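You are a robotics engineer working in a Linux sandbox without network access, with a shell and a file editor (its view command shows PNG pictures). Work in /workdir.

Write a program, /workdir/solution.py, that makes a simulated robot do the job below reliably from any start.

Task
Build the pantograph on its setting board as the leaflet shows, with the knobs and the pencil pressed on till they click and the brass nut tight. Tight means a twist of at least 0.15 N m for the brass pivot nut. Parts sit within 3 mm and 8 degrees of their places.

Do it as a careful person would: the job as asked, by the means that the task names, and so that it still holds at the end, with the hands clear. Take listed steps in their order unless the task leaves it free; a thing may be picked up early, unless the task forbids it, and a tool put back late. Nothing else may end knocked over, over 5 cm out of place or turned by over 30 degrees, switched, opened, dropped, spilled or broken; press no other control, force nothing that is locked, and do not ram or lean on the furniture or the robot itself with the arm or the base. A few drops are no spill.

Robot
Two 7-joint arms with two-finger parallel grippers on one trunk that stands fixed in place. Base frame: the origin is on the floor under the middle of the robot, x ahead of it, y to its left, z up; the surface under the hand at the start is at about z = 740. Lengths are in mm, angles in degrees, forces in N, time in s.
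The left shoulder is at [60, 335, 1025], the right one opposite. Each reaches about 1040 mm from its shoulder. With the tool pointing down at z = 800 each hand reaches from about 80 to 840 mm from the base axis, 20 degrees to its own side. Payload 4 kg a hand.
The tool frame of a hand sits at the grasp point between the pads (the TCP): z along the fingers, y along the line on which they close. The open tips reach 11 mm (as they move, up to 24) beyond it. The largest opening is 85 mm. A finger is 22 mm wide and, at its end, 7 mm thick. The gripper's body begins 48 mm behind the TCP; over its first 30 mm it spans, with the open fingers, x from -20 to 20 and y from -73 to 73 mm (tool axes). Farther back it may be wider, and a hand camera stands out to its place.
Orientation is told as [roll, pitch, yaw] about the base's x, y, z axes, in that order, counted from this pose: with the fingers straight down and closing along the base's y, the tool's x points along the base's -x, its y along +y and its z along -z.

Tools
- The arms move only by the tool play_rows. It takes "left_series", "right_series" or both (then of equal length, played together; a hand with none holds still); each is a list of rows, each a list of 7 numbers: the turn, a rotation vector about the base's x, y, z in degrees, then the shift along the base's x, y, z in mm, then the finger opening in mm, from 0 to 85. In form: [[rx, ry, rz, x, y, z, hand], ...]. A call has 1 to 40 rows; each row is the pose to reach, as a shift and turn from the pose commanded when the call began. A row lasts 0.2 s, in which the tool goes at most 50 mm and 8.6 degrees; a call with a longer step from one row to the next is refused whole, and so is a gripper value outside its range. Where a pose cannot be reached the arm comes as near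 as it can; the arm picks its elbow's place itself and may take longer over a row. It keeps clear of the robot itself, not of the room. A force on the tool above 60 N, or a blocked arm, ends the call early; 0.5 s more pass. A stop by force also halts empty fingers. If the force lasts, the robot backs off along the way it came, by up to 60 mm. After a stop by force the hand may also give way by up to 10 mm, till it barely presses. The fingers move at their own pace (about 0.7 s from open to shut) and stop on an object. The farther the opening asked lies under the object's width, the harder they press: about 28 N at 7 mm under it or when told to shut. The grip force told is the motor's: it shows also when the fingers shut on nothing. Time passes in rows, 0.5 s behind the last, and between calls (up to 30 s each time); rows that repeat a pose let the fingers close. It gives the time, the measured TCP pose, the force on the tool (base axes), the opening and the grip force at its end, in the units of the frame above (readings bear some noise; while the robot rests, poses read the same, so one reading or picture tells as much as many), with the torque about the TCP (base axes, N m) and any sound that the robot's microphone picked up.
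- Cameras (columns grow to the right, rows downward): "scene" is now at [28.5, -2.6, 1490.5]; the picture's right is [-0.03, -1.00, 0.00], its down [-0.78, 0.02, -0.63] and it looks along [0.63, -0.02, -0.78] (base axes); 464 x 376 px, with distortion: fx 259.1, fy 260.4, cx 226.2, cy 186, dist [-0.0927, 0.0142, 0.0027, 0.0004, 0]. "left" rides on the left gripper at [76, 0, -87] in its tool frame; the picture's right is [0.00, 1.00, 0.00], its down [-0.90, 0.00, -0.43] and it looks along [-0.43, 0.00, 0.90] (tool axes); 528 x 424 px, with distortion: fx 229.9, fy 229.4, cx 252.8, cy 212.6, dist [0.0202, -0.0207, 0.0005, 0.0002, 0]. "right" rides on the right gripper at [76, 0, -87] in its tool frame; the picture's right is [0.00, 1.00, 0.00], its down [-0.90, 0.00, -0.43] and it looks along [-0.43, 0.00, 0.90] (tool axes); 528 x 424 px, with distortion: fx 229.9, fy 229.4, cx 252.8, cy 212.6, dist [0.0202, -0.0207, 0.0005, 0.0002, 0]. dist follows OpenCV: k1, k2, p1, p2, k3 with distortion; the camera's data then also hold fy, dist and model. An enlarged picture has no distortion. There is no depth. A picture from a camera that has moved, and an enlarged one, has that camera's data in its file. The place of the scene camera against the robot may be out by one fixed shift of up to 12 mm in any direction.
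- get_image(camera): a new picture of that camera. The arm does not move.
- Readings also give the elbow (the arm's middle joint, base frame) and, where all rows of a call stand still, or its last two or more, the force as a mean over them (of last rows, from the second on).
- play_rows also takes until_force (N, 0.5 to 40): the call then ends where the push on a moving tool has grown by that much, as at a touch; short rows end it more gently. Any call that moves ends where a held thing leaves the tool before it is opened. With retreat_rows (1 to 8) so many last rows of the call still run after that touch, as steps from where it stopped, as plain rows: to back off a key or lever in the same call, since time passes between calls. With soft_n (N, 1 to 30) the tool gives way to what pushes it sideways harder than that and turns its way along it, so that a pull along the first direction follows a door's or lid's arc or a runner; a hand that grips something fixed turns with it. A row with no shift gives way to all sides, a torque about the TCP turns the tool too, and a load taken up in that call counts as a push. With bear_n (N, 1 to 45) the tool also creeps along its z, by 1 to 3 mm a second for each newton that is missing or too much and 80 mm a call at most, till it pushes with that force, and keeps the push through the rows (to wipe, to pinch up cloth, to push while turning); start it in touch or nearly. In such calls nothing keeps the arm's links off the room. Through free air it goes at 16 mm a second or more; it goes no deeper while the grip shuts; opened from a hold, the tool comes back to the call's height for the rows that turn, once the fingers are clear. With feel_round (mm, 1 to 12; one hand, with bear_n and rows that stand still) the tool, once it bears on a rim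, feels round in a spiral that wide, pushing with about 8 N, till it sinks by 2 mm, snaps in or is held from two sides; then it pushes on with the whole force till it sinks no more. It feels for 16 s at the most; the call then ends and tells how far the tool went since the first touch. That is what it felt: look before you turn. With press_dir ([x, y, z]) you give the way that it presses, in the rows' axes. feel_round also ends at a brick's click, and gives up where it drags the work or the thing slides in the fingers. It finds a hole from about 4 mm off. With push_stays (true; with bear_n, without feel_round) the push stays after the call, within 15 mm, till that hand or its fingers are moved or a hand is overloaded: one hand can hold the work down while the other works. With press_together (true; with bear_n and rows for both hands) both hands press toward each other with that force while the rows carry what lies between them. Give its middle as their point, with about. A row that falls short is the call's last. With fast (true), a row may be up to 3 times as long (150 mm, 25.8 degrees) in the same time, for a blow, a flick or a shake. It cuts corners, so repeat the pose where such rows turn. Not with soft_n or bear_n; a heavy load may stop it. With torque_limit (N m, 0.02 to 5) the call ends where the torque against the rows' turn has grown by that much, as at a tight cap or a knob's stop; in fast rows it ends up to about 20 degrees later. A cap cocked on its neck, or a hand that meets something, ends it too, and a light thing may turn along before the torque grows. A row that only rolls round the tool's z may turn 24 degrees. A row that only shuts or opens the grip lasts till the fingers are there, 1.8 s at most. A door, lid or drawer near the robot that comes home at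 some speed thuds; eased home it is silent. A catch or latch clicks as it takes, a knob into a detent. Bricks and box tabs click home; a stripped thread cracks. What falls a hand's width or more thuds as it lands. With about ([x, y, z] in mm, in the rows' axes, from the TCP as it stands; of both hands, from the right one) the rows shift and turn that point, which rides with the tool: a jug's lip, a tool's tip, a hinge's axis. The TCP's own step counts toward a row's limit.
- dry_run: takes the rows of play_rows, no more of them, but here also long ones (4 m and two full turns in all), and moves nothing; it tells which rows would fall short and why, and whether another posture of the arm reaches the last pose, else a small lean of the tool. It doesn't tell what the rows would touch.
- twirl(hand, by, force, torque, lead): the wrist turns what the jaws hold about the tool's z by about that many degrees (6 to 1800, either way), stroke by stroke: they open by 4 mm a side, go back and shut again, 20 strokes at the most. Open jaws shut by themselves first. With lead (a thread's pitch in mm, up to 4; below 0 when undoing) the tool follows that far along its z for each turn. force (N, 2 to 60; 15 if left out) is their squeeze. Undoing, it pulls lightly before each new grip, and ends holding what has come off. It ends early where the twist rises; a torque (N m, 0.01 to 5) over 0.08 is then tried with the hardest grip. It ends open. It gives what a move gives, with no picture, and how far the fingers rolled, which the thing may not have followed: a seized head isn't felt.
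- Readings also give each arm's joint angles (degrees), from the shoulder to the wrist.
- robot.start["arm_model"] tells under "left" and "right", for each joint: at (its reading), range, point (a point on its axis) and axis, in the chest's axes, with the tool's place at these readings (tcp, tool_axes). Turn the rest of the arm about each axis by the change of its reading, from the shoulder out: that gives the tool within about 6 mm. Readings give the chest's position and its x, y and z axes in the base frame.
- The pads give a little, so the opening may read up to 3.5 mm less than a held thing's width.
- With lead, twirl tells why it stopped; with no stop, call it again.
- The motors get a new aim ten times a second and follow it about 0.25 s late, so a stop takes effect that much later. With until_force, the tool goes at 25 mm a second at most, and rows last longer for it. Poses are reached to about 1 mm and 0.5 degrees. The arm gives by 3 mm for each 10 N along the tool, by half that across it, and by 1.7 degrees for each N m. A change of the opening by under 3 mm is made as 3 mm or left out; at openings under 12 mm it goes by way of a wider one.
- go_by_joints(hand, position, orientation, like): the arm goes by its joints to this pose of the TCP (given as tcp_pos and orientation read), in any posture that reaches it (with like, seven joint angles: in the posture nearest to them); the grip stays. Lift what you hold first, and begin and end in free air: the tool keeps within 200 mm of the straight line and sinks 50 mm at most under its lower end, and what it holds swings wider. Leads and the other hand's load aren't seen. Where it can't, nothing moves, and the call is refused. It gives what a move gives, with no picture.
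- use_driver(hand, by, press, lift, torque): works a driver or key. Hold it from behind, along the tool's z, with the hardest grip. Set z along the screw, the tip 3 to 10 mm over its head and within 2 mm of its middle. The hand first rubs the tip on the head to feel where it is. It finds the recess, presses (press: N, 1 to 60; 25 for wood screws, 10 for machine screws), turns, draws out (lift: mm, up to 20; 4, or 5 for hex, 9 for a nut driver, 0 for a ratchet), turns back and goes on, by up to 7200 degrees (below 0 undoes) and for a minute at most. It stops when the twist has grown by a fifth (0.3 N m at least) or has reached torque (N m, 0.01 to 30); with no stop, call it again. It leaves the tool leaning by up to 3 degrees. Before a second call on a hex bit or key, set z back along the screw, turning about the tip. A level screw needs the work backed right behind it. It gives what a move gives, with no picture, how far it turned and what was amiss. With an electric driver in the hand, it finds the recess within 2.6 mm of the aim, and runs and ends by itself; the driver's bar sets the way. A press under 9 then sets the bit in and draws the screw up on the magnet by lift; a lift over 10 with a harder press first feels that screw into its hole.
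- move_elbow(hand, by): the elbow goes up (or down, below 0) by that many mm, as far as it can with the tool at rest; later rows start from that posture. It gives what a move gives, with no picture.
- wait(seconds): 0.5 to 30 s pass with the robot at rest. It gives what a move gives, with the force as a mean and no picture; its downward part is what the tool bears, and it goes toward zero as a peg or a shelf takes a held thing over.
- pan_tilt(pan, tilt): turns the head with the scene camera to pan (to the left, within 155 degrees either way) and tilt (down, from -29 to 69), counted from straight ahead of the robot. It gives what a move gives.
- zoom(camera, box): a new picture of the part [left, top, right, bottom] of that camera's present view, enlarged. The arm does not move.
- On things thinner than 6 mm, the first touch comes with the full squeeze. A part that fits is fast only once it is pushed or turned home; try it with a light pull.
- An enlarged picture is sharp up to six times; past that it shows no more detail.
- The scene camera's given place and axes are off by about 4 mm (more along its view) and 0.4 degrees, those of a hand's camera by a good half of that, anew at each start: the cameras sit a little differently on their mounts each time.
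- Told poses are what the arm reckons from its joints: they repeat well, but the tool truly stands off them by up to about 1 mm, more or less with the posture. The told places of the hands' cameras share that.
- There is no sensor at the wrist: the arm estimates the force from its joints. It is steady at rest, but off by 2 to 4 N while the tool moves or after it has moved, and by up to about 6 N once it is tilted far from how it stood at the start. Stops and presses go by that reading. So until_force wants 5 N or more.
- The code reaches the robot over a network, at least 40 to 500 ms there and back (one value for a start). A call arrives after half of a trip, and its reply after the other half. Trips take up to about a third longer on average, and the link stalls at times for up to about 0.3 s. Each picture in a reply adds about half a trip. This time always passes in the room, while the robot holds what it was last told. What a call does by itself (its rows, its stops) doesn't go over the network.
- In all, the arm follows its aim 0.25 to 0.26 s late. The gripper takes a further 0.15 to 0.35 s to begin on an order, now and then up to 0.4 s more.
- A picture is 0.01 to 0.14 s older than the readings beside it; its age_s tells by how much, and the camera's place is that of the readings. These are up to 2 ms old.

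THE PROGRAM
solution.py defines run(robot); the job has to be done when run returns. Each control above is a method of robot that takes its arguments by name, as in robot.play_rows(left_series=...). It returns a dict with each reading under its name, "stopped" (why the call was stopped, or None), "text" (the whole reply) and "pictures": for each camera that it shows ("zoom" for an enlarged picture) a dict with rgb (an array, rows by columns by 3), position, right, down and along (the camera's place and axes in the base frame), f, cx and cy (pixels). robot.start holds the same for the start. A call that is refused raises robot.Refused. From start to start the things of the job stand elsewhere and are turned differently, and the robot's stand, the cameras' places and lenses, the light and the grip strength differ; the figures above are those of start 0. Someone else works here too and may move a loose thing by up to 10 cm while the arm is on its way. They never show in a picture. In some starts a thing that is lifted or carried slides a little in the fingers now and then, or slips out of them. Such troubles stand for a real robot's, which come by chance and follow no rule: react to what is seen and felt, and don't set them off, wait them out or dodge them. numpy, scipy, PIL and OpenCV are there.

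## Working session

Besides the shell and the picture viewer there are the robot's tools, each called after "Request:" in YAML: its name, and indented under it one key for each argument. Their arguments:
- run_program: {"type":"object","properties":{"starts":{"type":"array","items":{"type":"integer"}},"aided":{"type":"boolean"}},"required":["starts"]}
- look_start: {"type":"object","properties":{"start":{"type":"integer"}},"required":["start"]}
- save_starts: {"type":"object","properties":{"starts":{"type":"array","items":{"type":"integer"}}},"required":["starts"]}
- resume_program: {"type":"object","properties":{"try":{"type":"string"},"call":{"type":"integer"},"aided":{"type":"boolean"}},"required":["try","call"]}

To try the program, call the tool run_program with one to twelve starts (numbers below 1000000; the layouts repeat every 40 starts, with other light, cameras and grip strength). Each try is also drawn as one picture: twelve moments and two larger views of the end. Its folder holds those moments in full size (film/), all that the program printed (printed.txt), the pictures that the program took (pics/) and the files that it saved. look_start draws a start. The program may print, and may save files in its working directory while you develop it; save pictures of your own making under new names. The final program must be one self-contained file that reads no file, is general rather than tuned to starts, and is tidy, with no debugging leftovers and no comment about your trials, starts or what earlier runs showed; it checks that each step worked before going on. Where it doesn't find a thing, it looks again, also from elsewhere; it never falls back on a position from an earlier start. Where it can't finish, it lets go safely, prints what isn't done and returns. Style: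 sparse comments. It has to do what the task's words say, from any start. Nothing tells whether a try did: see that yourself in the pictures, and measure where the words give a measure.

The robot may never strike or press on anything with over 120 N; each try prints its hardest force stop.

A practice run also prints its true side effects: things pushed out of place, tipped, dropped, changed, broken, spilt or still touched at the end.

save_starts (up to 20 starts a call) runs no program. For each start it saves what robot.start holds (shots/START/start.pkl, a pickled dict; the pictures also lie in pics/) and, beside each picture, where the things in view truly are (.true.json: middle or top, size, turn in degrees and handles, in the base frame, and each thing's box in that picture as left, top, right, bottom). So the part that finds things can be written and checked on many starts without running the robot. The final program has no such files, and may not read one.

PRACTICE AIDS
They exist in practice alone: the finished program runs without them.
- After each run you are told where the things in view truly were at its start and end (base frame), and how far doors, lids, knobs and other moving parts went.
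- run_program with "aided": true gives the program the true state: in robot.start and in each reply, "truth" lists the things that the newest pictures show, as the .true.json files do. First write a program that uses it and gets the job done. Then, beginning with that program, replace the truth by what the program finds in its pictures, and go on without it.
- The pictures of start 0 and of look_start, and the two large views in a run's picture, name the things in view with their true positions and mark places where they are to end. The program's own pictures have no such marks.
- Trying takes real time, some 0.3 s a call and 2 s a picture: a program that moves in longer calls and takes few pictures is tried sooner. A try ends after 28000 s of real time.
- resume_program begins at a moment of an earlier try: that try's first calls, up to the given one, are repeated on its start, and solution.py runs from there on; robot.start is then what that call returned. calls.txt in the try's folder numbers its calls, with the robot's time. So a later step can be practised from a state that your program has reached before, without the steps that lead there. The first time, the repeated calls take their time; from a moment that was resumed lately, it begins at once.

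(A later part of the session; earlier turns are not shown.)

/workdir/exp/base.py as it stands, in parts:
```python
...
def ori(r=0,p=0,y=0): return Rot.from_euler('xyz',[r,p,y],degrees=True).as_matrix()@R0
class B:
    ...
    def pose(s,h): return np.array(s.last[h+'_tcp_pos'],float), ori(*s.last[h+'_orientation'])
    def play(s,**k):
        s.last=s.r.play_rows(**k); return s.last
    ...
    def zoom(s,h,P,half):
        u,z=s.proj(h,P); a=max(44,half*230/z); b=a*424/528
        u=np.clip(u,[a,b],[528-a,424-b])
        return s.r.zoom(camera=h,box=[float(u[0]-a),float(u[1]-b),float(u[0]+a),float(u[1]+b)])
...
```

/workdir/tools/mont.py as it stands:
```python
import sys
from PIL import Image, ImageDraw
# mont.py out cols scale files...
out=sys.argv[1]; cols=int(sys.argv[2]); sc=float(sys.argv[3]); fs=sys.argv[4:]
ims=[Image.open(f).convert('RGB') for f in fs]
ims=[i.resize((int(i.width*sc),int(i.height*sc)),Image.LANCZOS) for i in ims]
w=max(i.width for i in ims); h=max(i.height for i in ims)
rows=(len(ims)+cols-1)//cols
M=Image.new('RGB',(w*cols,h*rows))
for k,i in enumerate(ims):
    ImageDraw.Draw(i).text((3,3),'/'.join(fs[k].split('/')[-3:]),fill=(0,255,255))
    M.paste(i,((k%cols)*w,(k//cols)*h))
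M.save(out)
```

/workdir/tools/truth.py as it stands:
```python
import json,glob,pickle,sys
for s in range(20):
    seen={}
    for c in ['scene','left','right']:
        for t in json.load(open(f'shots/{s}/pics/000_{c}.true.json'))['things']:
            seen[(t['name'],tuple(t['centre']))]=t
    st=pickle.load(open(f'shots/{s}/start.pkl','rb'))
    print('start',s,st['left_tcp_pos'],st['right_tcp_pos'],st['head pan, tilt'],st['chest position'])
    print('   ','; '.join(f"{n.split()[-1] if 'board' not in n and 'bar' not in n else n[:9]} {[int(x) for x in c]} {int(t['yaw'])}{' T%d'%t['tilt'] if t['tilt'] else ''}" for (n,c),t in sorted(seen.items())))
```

View /workdir/view/a.png

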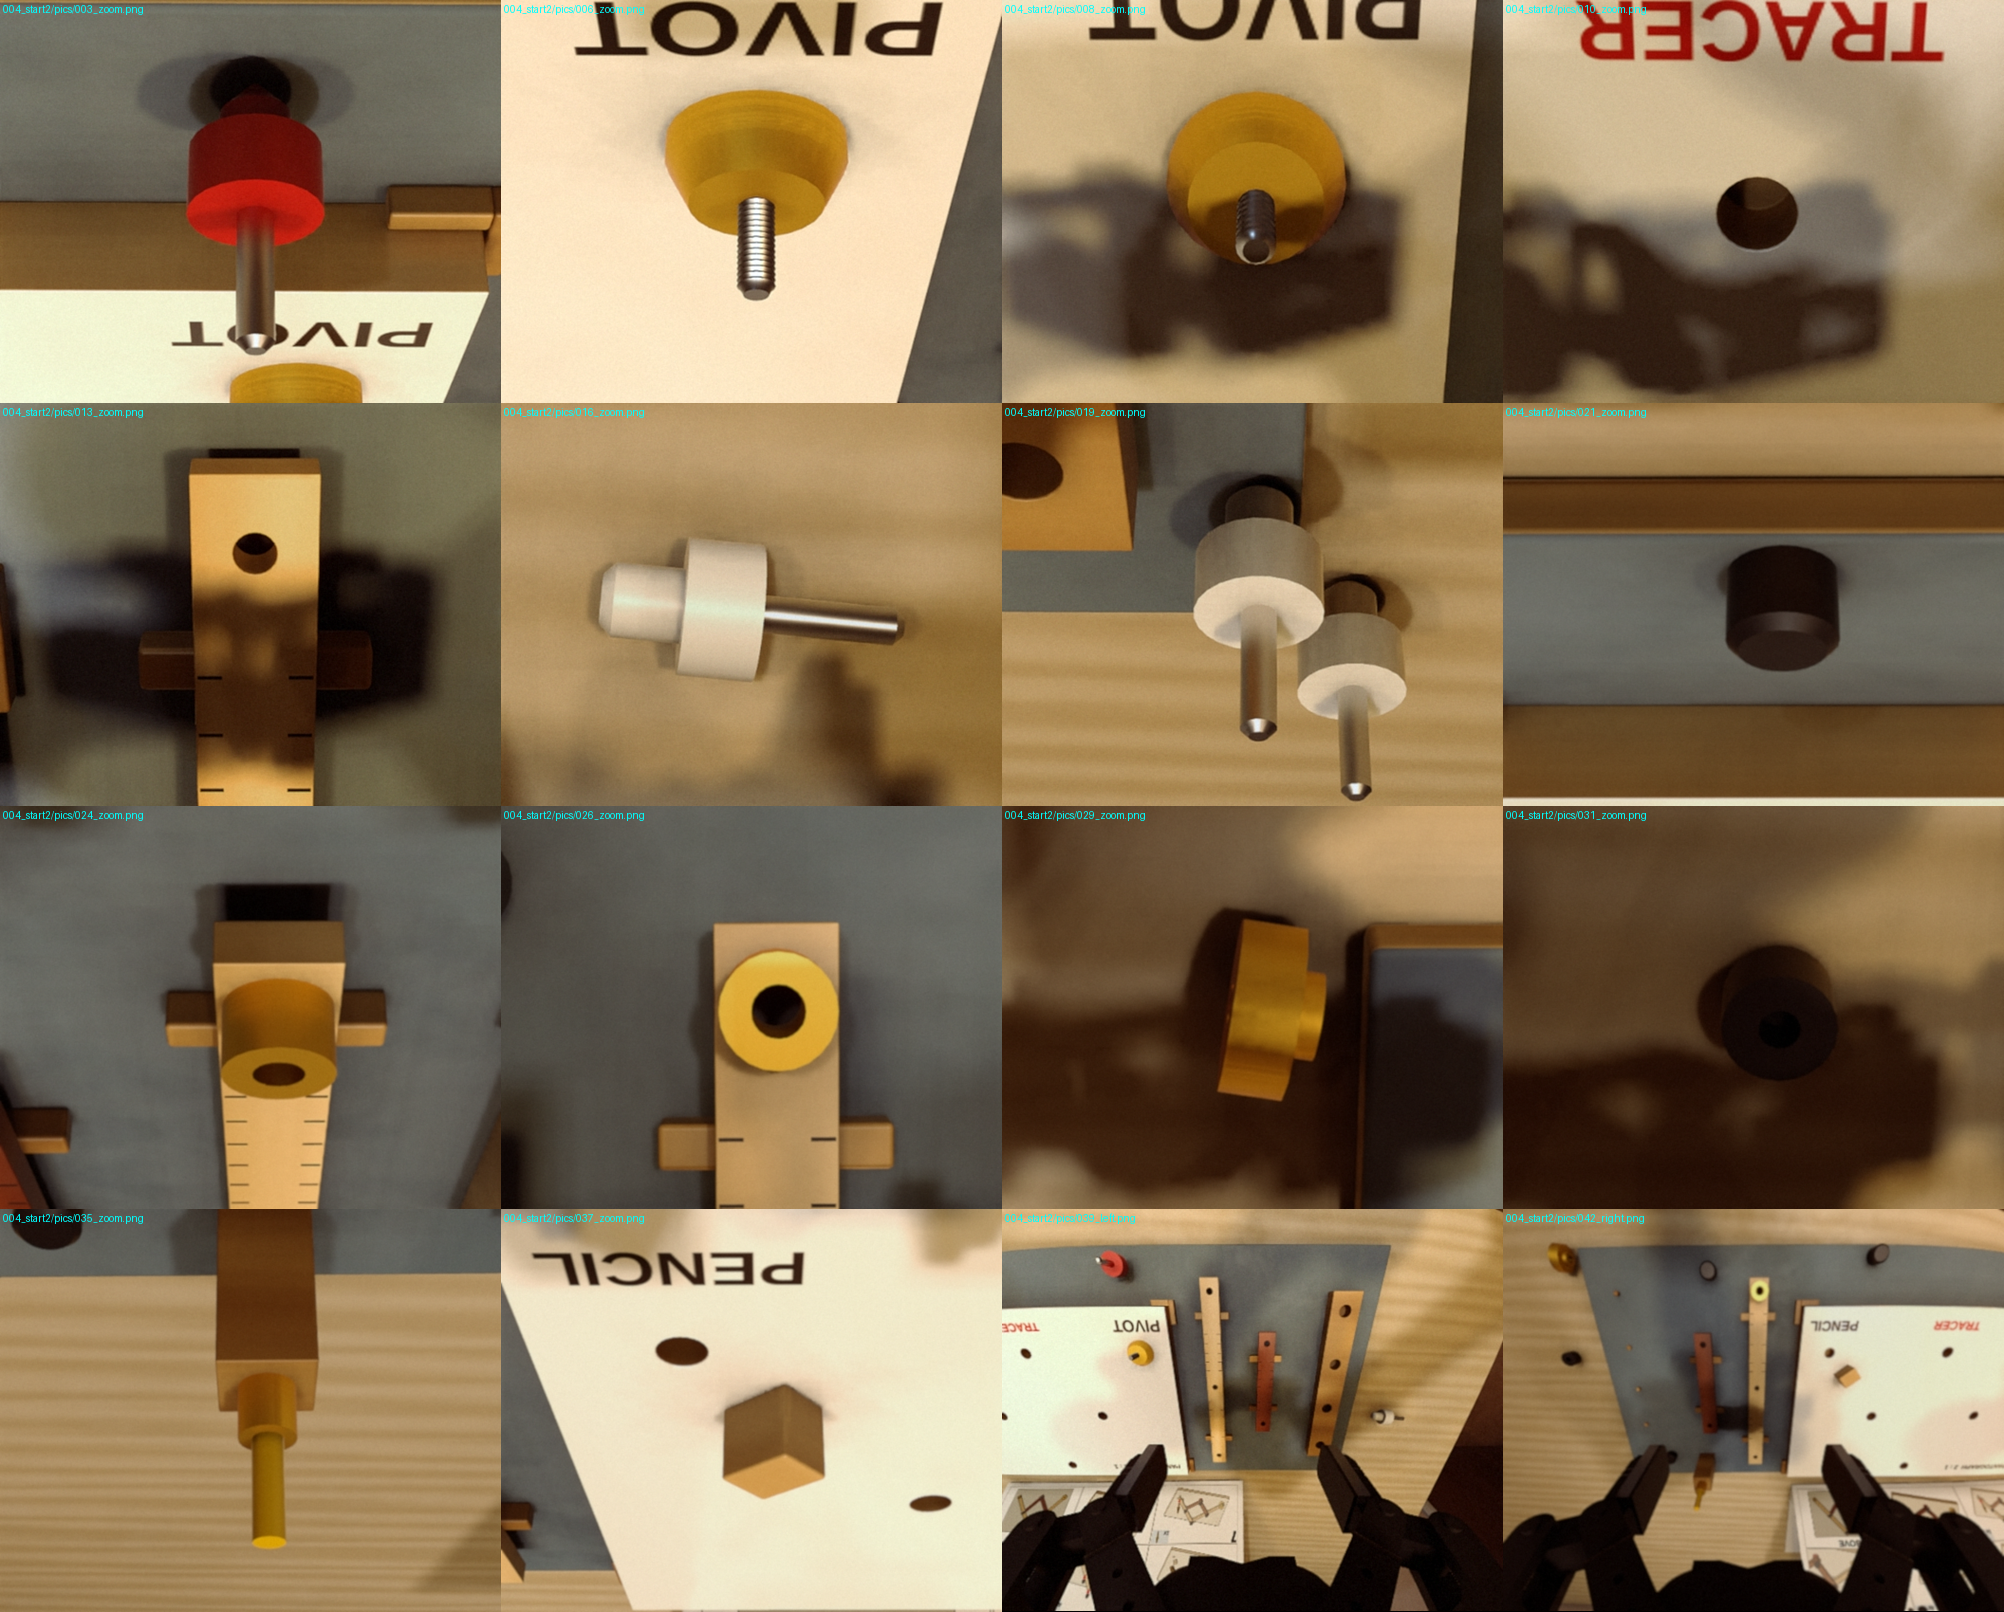

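```bash
cd /workdir
cat > exp/e2.py <<'EOF'
SH={'left':np.array([60,335,1025.]),'right':np.array([60,-335,1025.])}
SG={'left':1,'right':-1}
def emove(b,h,p,e,w=None):
    p0,Ra=b.pose(h); e0=b.e[h]; e=np.array(e,float); p=np.array(p,float)
    n=int(max(1,np.ceil(np.linalg.norm(p-p0)/48),np.ceil(np.linalg.norm(e-e0)/8)))
    if w is not None: b.w[h]=w
    rows=[]
    for i in range(1,n+1):
        t=i/n
        rows.append([*Rot.from_matrix(ori(*(e0+t*(e-e0)))@Ra.T).as_rotvec(degrees=True),*(t*(p-p0)),b.w[h]])
    r=b.play(**{h+'_series':[[float(x) for x in q] for q in rows]}); b.e[h]=e
    p1,R1=b.pose(h)
    print(h,'t',r['time'],p,e,'err',p1-p,Rot.from_matrix(R1@ori(*e).T).as_rotvec(degrees=True),'j',r[h+'_joint angles'],r['stopped'])
def run(robot):
    b=B(robot); b.e={h:np.array(robot.start[h+'_orientation'],float) for h in SH}
    data=[]
    def keep(tag,h,r):
        data.append(dict(tag=tag,cam=h,pic=r['pictures']['zoom'],pose=b.pose(h) if h!='scene' else None,truth=r.get('truth'),w=b.w.get(h)))
    def park(h): emove(b,h,[380,SG[h]*560,1050],[0,0,SG[h]*40])
    park('left');park('right')
    r=robot.get_image(camera='scene'); sc=r['pictures']['scene']
    T={(t['name'],tuple(t['centre'])):t for t in robot.start['truth']+r['truth']}
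    sb=np.array([t for t in T.values() if t['name']=='setting board'][0]['centre'])
    def sproj(P):
        q=np.array([sc['right'],sc['down'],sc['along']])@(np.array(P)-sc['position']); x=q[:2]/q[2]; r2=x@x
        return np.array([sc['cx'],sc['cy']])+sc['f']*x*(1+sc['dist'][0]*r2+sc['dist'][1]*r2*r2)
    for dy in (0,330,-330):
        U=np.array([sproj(sb+[x,dy+y,-30]) for x in(-250,230) for y in(-200,200)])
        lo=np.maximum(U.min(0),0);hi=np.minimum(U.max(0),[464,376])
        keep('scene%d'%dy,'scene',robot.zoom(camera='scene',box=[float(v) for v in (*lo,*hi)]))
    for h in SH:
        s=SG[h]
        for t in [t for t in T.values() if any(k in t['name'] for k in (('glide','tracer') if h=='left' else ('knob','nut')))]:
            P=np.array(t['centre']); d=P-SH[h]; az=np.degrees(np.arctan2(d[1],d[0])); lean=np.clip((np.hypot(*d[:2])-600)/8,0,25)
            e=[0,-lean,az+s*15]; R=ori(*e)
            for side in(-70,70):
                emove(b,h,P-R@np.array([-0.36*230,side,0.93*230])-R@np.array([76,0,-87.]),e)
                keep((t['name'],t),h,b.zoom(h,P,50))
        P=sb+[0,-20,-6]; d=P-SH[h]; az=np.degrees(np.arctan2(d[1],d[0]))
        for yaw,lean,dist in((15,20,260),(15,0,200),(90,0,260),(170,-15,240),(170,-35,260)):
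            e=[0,-lean,az+s*yaw]; R=ori(*e)
            emove(b,h,P-R@np.array([-0.25*dist,0,0.97*dist])-R@np.array([76,0,-87.]),e)
            keep('cal',h,b.zoom(h,P,150))
        park(h)
    pickle.dump(dict(data=data,start=robot.start),open('data.pkl','wb'))
EOF
cat exp/base.py exp/e2.py > solution.py
```

```text
(no output)
```

Request:
run_program:
  starts: [1,7,11,19]
  aided: true

```text
start 1: the program ran to its end; ended at 95 s after 64 calls; force stops 0; side effects: none; picture: runs/005_start1/film.png
truly, at the start (base frame, mm): white glide middle [832.0, 422.0, 751.0], turned -89.0 degrees; white glide middle [488.0, 155.0, 776.0], turned -86.0 degrees; red tracer middle [520.0, 320.0, 776.0], turned 180.0 degrees; white glide middle [710.0, 415.0, 781.0], turned -90.0 degrees; plain long bar middle [620.0, 265.0, 764.0], turned -180.0 degrees; short bar middle [620.0, 330.0, 764.0], turned -180.0 degrees; pencil bar middle [620.0, -185.0, 770.0], turned -180.0 degrees; short bar middle [620.0, -250.0, 764.0], turned -180.0 degrees; pivot knob middle [507.0, -300.0, 759.0], turned 38.0 degrees; pivot knob middle [726.0, -376.0, 759.0], turned -43.0 degrees; pivot knob middle [647.0, -373.0, 759.0], turned 120.0 degrees; pivot knob middle [765.0, -364.0, 759.0], turned -152.0 degrees; brass pivot nut middle [785.0, -316.0, 750.0], turned 117.0 degrees; collared pencil middle [745.0, -260.0, 801.0], turned -90.0 degrees; pantograph parts board middle [620.0, 40.0, 774.0], turned -90.0 degrees; setting board middle [645.0, 40.0, 776.0], turned -90.0 degrees
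truly, at the end (base frame, mm): white glide middle [832.0, 422.0, 751.0], turned -89.0 degrees; white glide middle [488.0, 155.0, 776.0], turned -86.0 degrees; red tracer middle [520.0, 320.0, 776.0], turned 180.0 degrees; white glide middle [710.0, 415.0, 781.0], turned -90.0 degrees; plain long bar middle [620.0, 265.0, 764.0], turned -180.0 degrees; short bar middle [620.0, 330.0, 764.0], turned -180.0 degrees; pencil bar middle [620.0, -185.0, 770.0], turned -180.0 degrees; short bar middle [620.0, -250.0, 764.0], turned -180.0 degrees; pivot knob middle [507.0, -300.0, 759.0], turned 38.0 degrees; pivot knob middle [726.0, -376.0, 759.0], turned -43.0 degrees; pivot knob middle [647.0, -373.0, 759.0], turned 120.0 degrees; pivot knob middle [765.0, -364.0, 759.0], turned -152.0 degrees; brass pivot nut middle [785.0, -316.0, 750.0], turned 117.0 degrees; collared pencil middle [745.0, -260.0, 801.0], turned -90.0 degrees
ne
right t 51.6 [ 513.1  -229.94  885.9 ] [  0.    -0.   -10.52] err [-0.2   0.64  0.3 ] [-0.23 -0.16  0.12] j [-22.3, 45.5, -60.2, 95.5, 43.3, 65.3, 119.6] None
right t 53.6 [ 487.53 -367.58  885.9 ] [  0.    -0.   -10.52] err [-0.33 -0.92  0.4 ] [ 0.12  0.08 -0.08] j [-44.3, 44.0, -64.4, 102.1, 44.2, 63.6, 134.0] None
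right t 56.1 [ 724.27 -301.59  883.54] [  0.    -8.41 -18.52] err [ 1.03  0.19 -1.44] [-0.09  0.67  0.18] j [-14.9, 60.8, -52.9, 55.6, 50.8, 75.6, 133.6] None
right t 58.1 [ 679.79 -434.34  883.54] [  0.    -8.41 -18.52] err [-0.89 -0.16  1.46] [ 0.03 -0.53 -0.35] j [-33.1, 56.3, -55.5, 69.2, 50.7, 68.9, 140.0] None
right t 60.8 [ 663.01 -304.52  885.9 ] [  0.   -0.  -18.7] err [-0.21 -1.78  0.4 ] [-0.06  0.13  0.2 ] j [-19.6, 58.5, -55.6, 62.2, 45.7, 79.5, 133.1] None
right t 63.4 [ 618.11 -437.12  885.9 ] [  0.   -0.  -18.7] err [ 1.09  2.42 -1.5 ] [-0.19 -0.25 -0.2 ] j [-36.1, 55.0, -56.4, 72.3, 45.2, 74.9, 142.0] None
right t 66.5 [ 751.9  -286.57  880.99] [  0.   -13.2  -17.36] err [-1.5  -2.43  0.41] [0.31 0.01 0.32] j [-13.3, 60.5, -51.3, 56.7, 53.4, 70.1, 132.1] None
right t 69.2 [ 710.14 -420.19  880.99] [  0.   -13.2  -17.36] err [-0.04  1.39  0.41] [-0.19  0.06 -0.19] j [-29.6, 56.8, -53.4, 68.0, 53.3, 65.1, 138.5] None
right t 71.2 [ 761.67 -238.41  870.36] [  0.   -15.66 -13.5 ] err [ 0.63 -0.49 -0.56] [-0.03  0.27 -0.33] j [-7.9, 61.9, -50.1, 55.7, 55.7, 68.0, 130.3] None
right t 73.9 [ 728.99 -374.54  870.36] [  0.   -15.66 -13.5 ] err [0.71 1.14 1.04] [ 0.11 -0.38  0.35] j [-25.8, 58.0, -53.8, 68.9, 56.6, 61.7, 136.7] None
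right t 76.9 [600.68   7.08 929.  ] [  0.   -20.    16.25] err [ 0.22  0.42 -0.4 ] [-0.3   0.02 -0.05] j [6.7, 50.4, -58.2, 77.5, 59.9, 63.1, 124.0] None
right t 80.2 [669.96  27.28 877.  ] [ 0.    0.   16.25] err [-0.56 -0.88  0.3 ] [0.29 0.08 0.05] j [23.7, 73.2, -55.5, 19.0, 52.2, 95.4, 157.0] None
right t 84.1 [650.71  10.6  935.2 ] [  0.     0.   -58.75] err [-0.31  0.   -0.6 ] [-0.16  0.26 -0.05] j [21.7, 66.3, -51.6, 24.4, 46.4, 97.8, 80.5] None
right t 87.6 [605.01 -15.07 906.69] [   0.     15.   -138.75] err [-0.11 -1.13  0.61] [-0.21 -0.05 -0.2 ] j [7.0, 46.8, -41.8, 75.7, 34.7, 54.4, -11.3] None
right t 89.9 [566.99 -48.42 899.01] [   0.     35.   -138.75] err [-0.19  0.82 -0.31] [-0.13  0.02  0.29] j [-3.7, 36.0, -40.2, 109.4, 62.4, 13.8, -40.0] None
right t 94.5 [ 380. -560. 1050.] [  0.   0. -40.] err [ 0.2 -0.5  0.1] [ 0.78 -0.   -0.2 ] j [-78.6, 60.1, -114.9, 89.9, 56.9, 111.2, 115.3] None

start 7: the program crashed; ended at 32 s after 29 calls; force stops 0; side effects: none; picture: runs/005_start7/film.png
truly, at the start (base frame, mm): white glide middle [861.0, 353.0, 751.0], turned 88.0 degrees; white glide middle [468.0, 231.0, 776.0], turned 121.0 degrees; red tracer middle [542.0, 353.0, 776.0], turned -86.0 degrees; white glide middle [533.0, 274.0, 776.0], turned 145.0 degrees; plain long bar middle [620.0, 165.0, 764.0], turned -180.0 degrees; short bar middle [620.0, 230.0, 764.0], turned -180.0 degrees; pencil bar middle [620.0, -285.0, 770.0], turned -180.0 degrees; short bar middle [620.0, -350.0, 764.0], turned -180.0 degrees; pivot knob middle [640.0, -498.0, 749.0], turned -166.0 degrees; pivot knob middle [514.0, -405.0, 759.0], turned 2.0 degrees; pivot knob middle [484.0, -461.0, 759.0], turned -57.0 degrees; pivot knob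 middle [787.0, -491.0, 747.0], turned -22.0 degrees; brass pivot nut middle [452.0, -340.0, 753.0], turned -88.0 degrees; collared pencil middle [745.0, -360.0, 801.0], turned -90.0 degrees; setting board middle [645.0, -60.0, 776.0], turned -90.0 degrees; pantograph parts board middle [620.0, -60.0, 774.0], turned -90.0 degrees
truly, at the end (base frame, mm): white glide middle [861.0, 353.0, 751.0], turned 88.0 degrees; white glide middle [468.0, 231.0, 776.0], turned 121.0 degrees; red tracer middle [542.0, 353.0, 776.0], turned -86.0 degrees; white glide middle [533.0, 274.0, 776.0], turned 145.0 degrees; plain long bar middle [620.0, 165.0, 764.0], turned -180.0 degrees; short bar middle [620.0, 230.0, 764.0], turned -180.0 degrees; pencil bar middle [620.0, -285.0, 770.0], turned -180.0 degrees; short bar middle [620.0, -350.0, 764.0], turned -180.0 degrees; pivot knob middle [640.0, -498.0, 749.0], turned -166.0 degrees; pivot knob middle [514.0, -405.0, 759.0], turned 2.0 degrees; pivot knob middle [484.0, -461.0, 759.0], turned -57.0 degrees; pivot knob middle [787.0, -491.0, 747.0], turned -22.0 degrees; brass pivot nut middle [452.0, -340.0, 753.0], turned -88.0 degrees; collared pencil middle [745.0, -360.0, 801.0], turned -90.0 degrees; setting board middle [645.0, -60.0, 776.0], turned -90.0 degrees; pantograph parts board middle [620.0, -60.0, 774.0], turned -90.0 degrees
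7] j [-7.8, 50.4, -8.0, 68.7, 18.6, 37.5, 155.3] None
left t 11.7 [823.24 269.04 863.14] [  0.   -25.    16.29] err [ 0.56  0.56 -1.94] [-0.06  0.19  0.01] j [7.0, 57.1, -3.8, 53.8, 18.2, 47.7, 145.5] None
left t 14.9 [460.35 300.91 902.9 ] [ 0.  -0.   0.7] err [ 0.35 -1.81  0.6 ] [ 0.4  -0.19  0.2 ] j [-10.1, 23.9, -19.9, 107.0, 10.7, 50.8, 164.2] None
left t 17.1 [462.06 160.92 902.9 ] [ 0.  -0.   0.7] err [-0.56  0.78 -0.3 ] [-0.1  0.3 -0.3] j [8.4, 28.0, -20.2, 100.4, 11.3, 53.8, 146.5] None
left t 19.9 [514.87 417.89 902.9 ] [ 0.   -0.   17.14] err [ 0.63 -1.59  0.4 ] [-0.16 -0.15 -0.14] j [-20.3, 30.1, -13.9, 95.4, 8.1, 55.4, 166.6] None
left t 22.1 [556.13 284.1  902.9 ] [ 0.   -0.   17.14] err [-0.93  1.5  -0.3 ] [ 0.13 -0.07  0.16] j [-3.0, 34.0, -12.9, 88.3, 8.6, 58.6, 150.4] None
left t 23.3 [516.94 342.47 902.9 ] [ 0.   -0.    7.65] err [-0.54  0.13  0.2 ] [-0.17 -0.22  0.05] j [-13.0, 29.5, -16.4, 96.7, 9.6, 54.9, 165.5] None
left t 24.8 [535.58 203.72 902.9 ] [ 0.   -0.    7.65] err [ 0.82 -0.32  0.4 ] [ 0.37  0.25 -0.05] j [5.1, 34.0, -15.7, 88.6, 10.5, 59.2, 148.7] None
left t 26.8 [601.72 -63.94 929.  ] [  0.   -20.   -20.35] err [-0.12 -0.96 -0.7 ] [-0.04  0.44 -0.02] j [29.4, 43.2, -18.3, 70.1, 24.6, 51.6, 146.8] None
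left t 30.0 [669.38 -89.04 877.  ] [  0.     0.   -20.35] err [-8.28  3.64  5.7 ] [-0.88 -2.66 -0.05] j [34.7, 76.6, -19.2, 1.4, 19.9, 99.3, 165.4] None
left t 31.4 [651.36 -71.03 935.2 ] [ 0.    0.   54.65] err [  8.34 -14.07 -51.4 ] [  0.75  -2.69 -73.74] j [34.7, 76.6, -19.2, 1.2, 19.8, 99.7, 164.1] None
Traceback (most recent call last):
  File "solution.py", line 81, in run
    emove(b,h,P-R@np.array([-0.25*dist,0,0.97*dist])-R@np.array([76,0,-87.]),e)
    ~~~~~^^^^^^^^^^^^^^^^^^^^^^^^^^^^^^^^^^^^^^^^^^^^^^^^^^^^^^^^^^^^^^^^^^^^^^
  File "solution.py", line 50, in emove
    r=b.play(**{h+'_series':[[float(x) for x in q] for q in rows]}); b.e[h]=e
  File "solution.py", line 12, in play
    s.last=s.r.play_rows(**k); return s.last
           ~~~~~~~~~~~~~^^^^^
Refused: row 1 steps farther than a row can; nothing moved

start 11: the program crashed; ended at 66 s after 60 calls; force stops 0; side effects: none; picture: runs/005_start11/film.png
truly, at the start (base frame, mm): white glide middle [406.0, 252.0, 753.0], turned 49.0 degrees; white glide middle [428.0, 320.0, 776.0], turned 145.0 degrees; red tracer middle [614.0, 371.0, 753.0], turned 156.0 degrees; white glide middle [693.0, 347.0, 776.0], turned 97.0 degrees; plain long bar middle [570.0, 165.0, 764.0], turned -180.0 degrees; short bar middle [570.0, 230.0, 764.0], turned -180.0 degrees; pencil bar middle [570.0, -285.0, 770.0], turned -180.0 degrees; short bar middle [570.0, -350.0, 764.0], turned -180.0 degrees; pivot knob middle [566.0, -492.0, 747.0], turned 38.0 degrees; pivot knob middle [611.0, -510.0, 747.0], turned 163.0 degrees; pivot knob middle [455.0, -345.0, 759.0], turned 24.0 degrees; pivot knob middle [401.0, -479.0, 747.0], turned 125.0 degrees; brass pivot nut middle [578.0,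 -427.0, 759.0], turned -126.0 degrees; collared pencil middle [695.0, -360.0, 801.0], turned -90.0 degrees; pantograph parts board middle [570.0, -60.0, 774.0], turned -90.0 degrees; setting board middle [595.0, -60.0, 776.0], turned -90.0 degrees
truly, at the end (base frame, mm): white glide middle [406.0, 252.0, 753.0], turned 49.0 degrees; white glide middle [428.0, 320.0, 776.0], turned 145.0 degrees; red tracer middle [614.0, 371.0, 753.0], turned 156.0 degrees; white glide middle [693.0, 347.0, 776.0], turned 97.0 degrees; plain long bar middle [570.0, 165.0, 764.0], turned -180.0 degrees; short bar middle [570.0, 230.0, 764.0], turned -180.0 degrees; pencil bar middle [570.0, -285.0, 770.0], turned -180.0 degrees; short bar middle [570.0, -350.0, 764.0], turned -180.0 degrees; pivot knob middle [566.0, -492.0, 747.0], turned 38.0 degrees; pivot knob middle [611.0, -510.0, 747.0], turned 163.0 degrees; pivot knob middle [455.0, -345.0, 759.0], turned 24.0 degrees; pivot knob middle [401.0, -479.0, 747.0], turned 125.0 degrees; brass pivot nut middle [578.0, -427.0, 759.0], turned -126.0 degrees; collared pencil middle [695.0, -360.0, 801.0], turned -90.0 degrees; setting board middle [595.0, -60.0, 776.0], turned -90.0 degrees; pantograph parts board middle [570.0, -60.0, 774.0], turned -90.0 degrees
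567.54 -565.29  873.9 ] [  0.    -0.   -32.62] err [-0.74 -0.81  1.3 ] [ 0.06 -0.28 -0.38] j [6.3, 56.4, 67.4, 78.2, -52.0, 78.4, -152.0] None
right t 49.5 [ 468.3  -275.94  885.9 ] [  0.    -0.   -16.45] err [ 0.3  -1.66 -0.2 ] [-0.01  0.32  0.05] j [53.5, 44.6, 76.1, 108.3, -47.3, 67.6, -156.4] None
right t 51.1 [ 428.66 -410.21  885.9 ] [  0.    -0.   -16.45] err [-0.06  0.51 -0.1 ] [-0.06 -0.19  0.15] j [37.0, 39.2, 75.7, 115.1, -44.1, 61.9, -137.1] None
right t 52.5 [ 438.63 -419.58  873.9 ] [  0.    -0.   -37.89] err [ 0.07  0.38 -0.5 ] [ 0.12  0.16 -0.01] j [34.9, 44.9, 78.0, 113.6, -49.3, 65.5, -153.5] None
right t 54.1 [ 352.64 -530.06  873.9 ] [  0.    -0.   -37.89] err [-0.14 -0.14  0.1 ] [ 0.02 -0.14 -0.21] j [16.7, 40.0, 78.3, 120.0, -46.6, 60.3, -132.4] None
right t 56.5 [ 601.5  -360.71  885.9 ] [  0.    -0.   -25.07] err [ 0.7   0.01 -0.1 ] [-0.24  0.44  0.07] j [30.0, 55.2, 69.6, 80.6, -51.2, 79.2, -164.8] None
right t 58.6 [ 542.18 -487.52  885.9 ] [  0.    -0.   -25.07] err [0.02 0.82 0.2 ] [ 0.14 -0.18  0.07] j [18.5, 51.3, 69.8, 89.5, -49.6, 74.7, -146.8] None
right t 62.2 [549.61 -88.4  929.  ] [  0.   -20.    10.48] err [-0.01 -0.8  -0.1 ] [0.09 0.02 0.15] j [72.9, 43.3, 73.0, 100.4, -53.6, 52.7, -152.8] None
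right t 63.7 [620.57 -75.27 877.  ] [ 0.    0.   10.48] err [-0.07  0.07 -0.1 ] [-0.41  0.03 -0.18] j [48.6, 60.2, 62.3, 61.8, -50.3, 83.1, -166.6] None
right t 65.6 [599.73 -89.93 935.2 ] [  0.     0.   -64.52] err [ 14.67  10.43 -43.  ] [ 0.08 -0.58 55.52] j [52.6, 78.6, 106.4, 64.3, -86.9, 109.2, -175.1] None
Traceback (most recent call last):
  File "solution.py", line 81, in run
    emove(b,h,P-R@np.array([-0.25*dist,0,0.97*dist])-R@np.array([76,0,-87.]),e)
    ~~~~~^^^^^^^^^^^^^^^^^^^^^^^^^^^^^^^^^^^^^^^^^^^^^^^^^^^^^^^^^^^^^^^^^^^^^^
  File "solution.py", line 50, in emove
    r=b.play(**{h+'_series':[[float(x) for x in q] for q in rows]}); b.e[h]=e
  File "solution.py", line 12, in play
    s.last=s.r.play_rows(**k); return s.last
           ~~~~~~~~~~~~~^^^^^
Refused: row 1 steps farther than a row can; nothing moved

start 19: the program ran to its end; ended at 94 s after 64 calls; force stops 0; side effects: none; picture: runs/005_start19/film.png
truly, at the start (base frame, mm): white glide middle [697.0, 369.0, 764.0], turned 90.0 degrees; white glide middle [784.0, 314.0, 751.0], turned -90.0 degrees; red tracer middle [517.0, 382.0, 751.0], turned -1.0 degrees; white glide middle [458.0, 255.0, 776.0], turned 77.0 degrees; plain long bar middle [570.0, 165.0, 764.0], turned -180.0 degrees; short bar middle [570.0, 230.0, 764.0], turned -180.0 degrees; pencil bar middle [570.0, -285.0, 770.0], turned -180.0 degrees; short bar middle [570.0, -350.0, 764.0], turned -180.0 degrees; pivot knob middle [405.0, -440.0, 749.0], turned 75.0 degrees; pivot knob middle [478.0, -327.0, 759.0], turned 170.0 degrees; pivot knob middle [468.0, -537.0, 749.0], turned -9.0 degrees; pivot knob middle [423.0, -246.0, 759.0], turned -143.0 degrees; brass pivot nut middle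 [404.0, -401.0, 749.0], turned 10.0 degrees; collared pencil middle [695.0, -360.0, 801.0], turned -90.0 degrees; setting board middle [595.0, -60.0, 776.0], turned -90.0 degrees; pantograph parts board middle [570.0, -60.0, 774.0], turned -90.0 degrees
truly, at the end (base frame, mm): white glide middle [697.0, 369.0, 764.0], turned 90.0 degrees; white glide middle [784.0, 314.0, 751.0], turned -90.0 degrees; red tracer middle [517.0, 382.0, 751.0], turned -1.0 degrees; white glide middle [458.0, 255.0, 776.0], turned 77.0 degrees; plain long bar middle [570.0, 165.0, 764.0], turned -180.0 degrees; short bar middle [570.0, 230.0, 764.0], turned -180.0 degrees; pencil bar middle [570.0, -285.0, 770.0], turned -180.0 degrees; short bar middle [570.0, -350.0, 764.0], turned -180.0 degrees; pivot knob middle [405.0, -440.0, 749.0], turned 75.0 degrees; pivot knob middle [478.0, -327.0, 759.0], turned 170.0 degrees; pivot knob middle [468.0, -537.0, 749.0], turned -9.0 degrees; pivot knob middle [423.0, -246.0, 759.0], turned -143.0 degrees; brass pivot nut middle [404.0, -401.0, 749.0], turned 10.0 degrees; collared pencil middle [695.0, -360.0, 801.0], turned -90.0 degrees
None
right t 51.5 [ 436.25 -376.99  875.9 ] [  0.    -0.   -31.93] err [ 0.05  0.69 -0.5 ] [-0.2   0.24 -0.07] j [-45.1, 34.7, -55.3, 112.2, 36.3, 52.6, 119.0] None
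right t 54.2 [ 362.21 -495.81  875.9 ] [  0.    -0.   -31.93] err [0.39 0.01 0.6 ] [ 0.17 -0.11  0.03] j [-72.0, 32.7, -60.6, 118.3, 37.2, 50.6, 138.3] None
right t 56.8 [ 488.22 -257.42  885.9 ] [  0.   -0.  -13.9] err [0.98 0.92 0.4 ] [-0.19  0.05 -0.2 ] j [-25.8, 40.7, -57.0, 101.0, 39.1, 60.6, 120.5] None
right t 59.0 [ 454.58 -393.32  885.9 ] [  0.   -0.  -13.9] err [-1.28 -1.58 -0.6 ] [ 0.58 -0.14  0.3 ] j [-50.1, 38.9, -61.7, 108.0, 39.9, 58.0, 137.3] None
right t 61.1 [ 509.13 -479.95  875.9 ] [  0.    -0.   -41.34] err [ 0.97  0.35 -0.2 ] [-0.09  0.35 -0.26] j [-48.5, 43.5, -50.8, 93.9, 37.5, 61.5, 124.9] None
right t 63.1 [ 416.66 -585.06  875.9 ] [  0.    -0.   -41.34] err [-0.66  0.26  0.9 ] [-0.19 -0.37  0.34] j [-69.6, 40.0, -53.4, 101.9, 37.8, 57.4, 140.3] None
right t 66.4 [ 417.7  -175.87  885.9 ] [ 0.   -0.   -1.22] err [-0.3   0.17 -0.7 ] [ 0.    0.1  -0.28] j [-17.3, 37.5, -61.1, 109.6, 39.2, 57.1, 116.6] None
right t 68.4 [ 414.71 -315.84  885.9 ] [ 0.   -0.   -1.22] err [ 0.09 -0.26  0.4 ] [0.3  0.09 0.32] j [-43.2, 35.7, -65.9, 115.6, 39.9, 55.5, 135.7] None
right t 71.3 [ 428.41 -335.04  875.9 ] [  0.    -0.   -25.86] err [-1.21 -0.56 -0.7 ] [-0.49  0.13 -0.04] j [-40.2, 34.0, -57.0, 114.4, 37.1, 52.1, 117.3] None
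right t 73.4 [ 367.35 -461.02  875.9 ] [  0.    -0.   -25.86] err [-0.85  0.32  0.2 ] [ 0.13  0.05 -0.04] j [-68.0, 32.4, -62.5, 120.1, 37.9, 50.4, 137.3] None
right t 76.8 [549.61 -88.4  929.  ] [  0.   -20.    10.48] err [ 1.99  0.3  -0.1 ] [-0.2   0.06 -0.35] j [-4.5, 39.0, -56.1, 96.7, 55.3, 53.1, 117.6] None
right t 79.0 [620.57 -75.27 877.  ] [ 0.    0.   10.48] err [-0.47 -0.03  0.6 ] [ 0.41 -0.03  0.12] j [3.5, 60.0, -54.6, 59.8, 45.6, 79.2, 141.4] None
right t 82.3 [599.73 -89.93 935.2 ] [  0.     0.   -64.52] err [-0.43 -0.57  0.  ] [-0.18 -0.09 -0.18] j [6.1, 49.5, -41.7, 61.7, 31.2, 79.1, 72.5] None
right t 86.1 [ 551.69 -110.88  906.69] [   0.     15.   -144.52] err [0.81 0.48 0.51] [0.08 0.06 0.14] j [5.3, 32.1, -25.1, 95.9, 16.0, 40.5, -0.5] None
right t 88.3 [ 510.51 -140.23  899.01] [   0.     35.   -144.52] err [-0.71  0.33 -0.71] [ 0.04 -0.34  0.1 ] j [-4.9, 23.5, -26.4, 126.5, 20.6, -1.7, -1.6] None
right t 93.5 [ 380. -560. 1050.] [  0.   0. -40.] err [ 0.9 -0.3 -0.3] [ 0.09 -0.21  0.  ] j [-84.4, 46.8, -99.6, 90.3, 46.3, 96.6, 127.6] None
```

```bash
cd /workdir; ls runs runs/*_start7; cat runs/*_start7/printed.txt | cut -c1-220
```

```text
runs:
002_start0
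004_start2
005_start1
005_start11
005_start19
005_start7

runs/005_start7:
calls.txt
film
film.png
pics
printed.txt
solution.py
left t 3.1 [ 380.  560. 1050.] [ 0.  0. 40.] err [ 0.3 -0.6 -0.2] [-0.13  0.15  0.  ] j [-39.8, 12.6, -5.0, 91.5, 1.1, 76.2, 174.6] None
right t 5.3 [ 380. -560. 1050.] [  0.   0. -40.] err [-1.1 -0.7  0.1] [ 0.15 -0.13  0.1 ] j [-86.3, 35.8, -86.2, 90.4, 35.6, 87.3, 139.3] None
left t 9.5 [783.97 403.42 863.14] [  0.   -25.    16.29] err [-0.87  2.28  0.96] [-0.09 -0.34 -0.07] j [-7.8, 50.4, -8.0, 68.7, 18.6, 37.5, 155.3] None
left t 11.7 [823.24 269.04 863.14] [  0.   -25.    16.29] err [ 0.56  0.56 -1.94] [-0.06  0.19  0.01] j [7.0, 57.1, -3.8, 53.8, 18.2, 47.7, 145.5] None
left t 14.9 [460.35 300.91 902.9 ] [ 0.  -0.   0.7] err [ 0.35 -1.81  0.6 ] [ 0.4  -0.19  0.2 ] j [-10.1, 23.9, -19.9, 107.0, 10.7, 50.8, 164.2] None
left t 17.1 [462.06 160.92 902.9 ] [ 0.  -0.   0.7] err [-0.56  0.78 -0.3 ] [-0.1  0.3 -0.3] j [8.4, 28.0, -20.2, 100.4, 11.3, 53.8, 146.5] None
left t 19.9 [514.87 417.89 902.9 ] [ 0.   -0.   17.14] err [ 0.63 -1.59  0.4 ] [-0.16 -0.15 -0.14] j [-20.3, 30.1, -13.9, 95.4, 8.1, 55.4, 166.6] None
left t 22.1 [556.13 284.1  902.9 ] [ 0.   -0.   17.14] err [-0.93  1.5  -0.3 ] [ 0.13 -0.07  0.16] j [-3.0, 34.0, -12.9, 88.3, 8.6, 58.6, 150.4] None
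left t 23.3 [516.94 342.47 902.9 ] [ 0.   -0.    7.65] err [-0.54  0.13  0.2 ] [-0.17 -0.22  0.05] j [-13.0, 29.5, -16.4, 96.7, 9.6, 54.9, 165.5] None
left t 24.8 [535.58 203.72 902.9 ] [ 0.   -0.    7.65] err [ 0.82 -0.32  0.4 ] [ 0.37  0.25 -0.05] j [5.1, 34.0, -15.7, 88.6, 10.5, 59.2, 148.7] None
left t 26.8 [601.72 -63.94 929.  ] [  0.   -20.   -20.35] err [-0.12 -0.96 -0.7 ] [-0.04  0.44 -0.02] j [29.4, 43.2, -18.3, 70.1, 24.6, 51.6, 146.8] None
left t 30.0 [669.38 -89.04 877.  ] [  0.     0.   -20.35] err [-8.28  3.64  5.7 ] [-0.88 -2.66 -0.05] j [34.7, 76.6, -19.2, 1.4, 19.9, 99.3, 165.4] None
left t 31.4 [651.36 -71.03 935.2 ] [ 0.    0.   54.65] err [  8.34 -14.07 -51.4 ] [  0.75  -2.69 -73.74] j [34.7, 76.6, -19.2, 1.2, 19.8, 99.7, 164.1] None
Traceback (most recent call last):
  File "solution.py", line 81, in run
    emove(b,h,P-R@np.array([-0.25*dist,0,0.97*dist])-R@np.array([76,0,-87.]),e)
    ~~~~~^^^^^^^^^^^^^^^^^^^^^^^^^^^^^^^^^^^^^^^^^^^^^^^^^^^^^^^^^^^^^^^^^^^^^^
  File "solution.py", line 50, in emove
    r=b.play(**{h+'_series':[[float(x) for x in q] for q in rows]}); b.e[h]=e
  File "solution.py", line 12, in play
    s.last=s.r.play_rows(**k); return s.last
           ~~~~~~~~~~~~~^^^^^
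Refused: row 1 steps farther than a row can; nothing moved
```

```bash
cd /workdir; ls runs/005_start19; python3 tools/mont.py view/a.png 3 1.3 $(for s in 19 11; do ls runs/005_start$s/pics/*zoom.png | head -3; done); python3 tools/mont.py view/b.png 6 0.62 $(ls runs/005_start19/pics/*zoom.png | tail -n +4 | head -24)
```

```text
calls.txt
data.pkl
film
film.png
pics
printed.txt
solution.py
```

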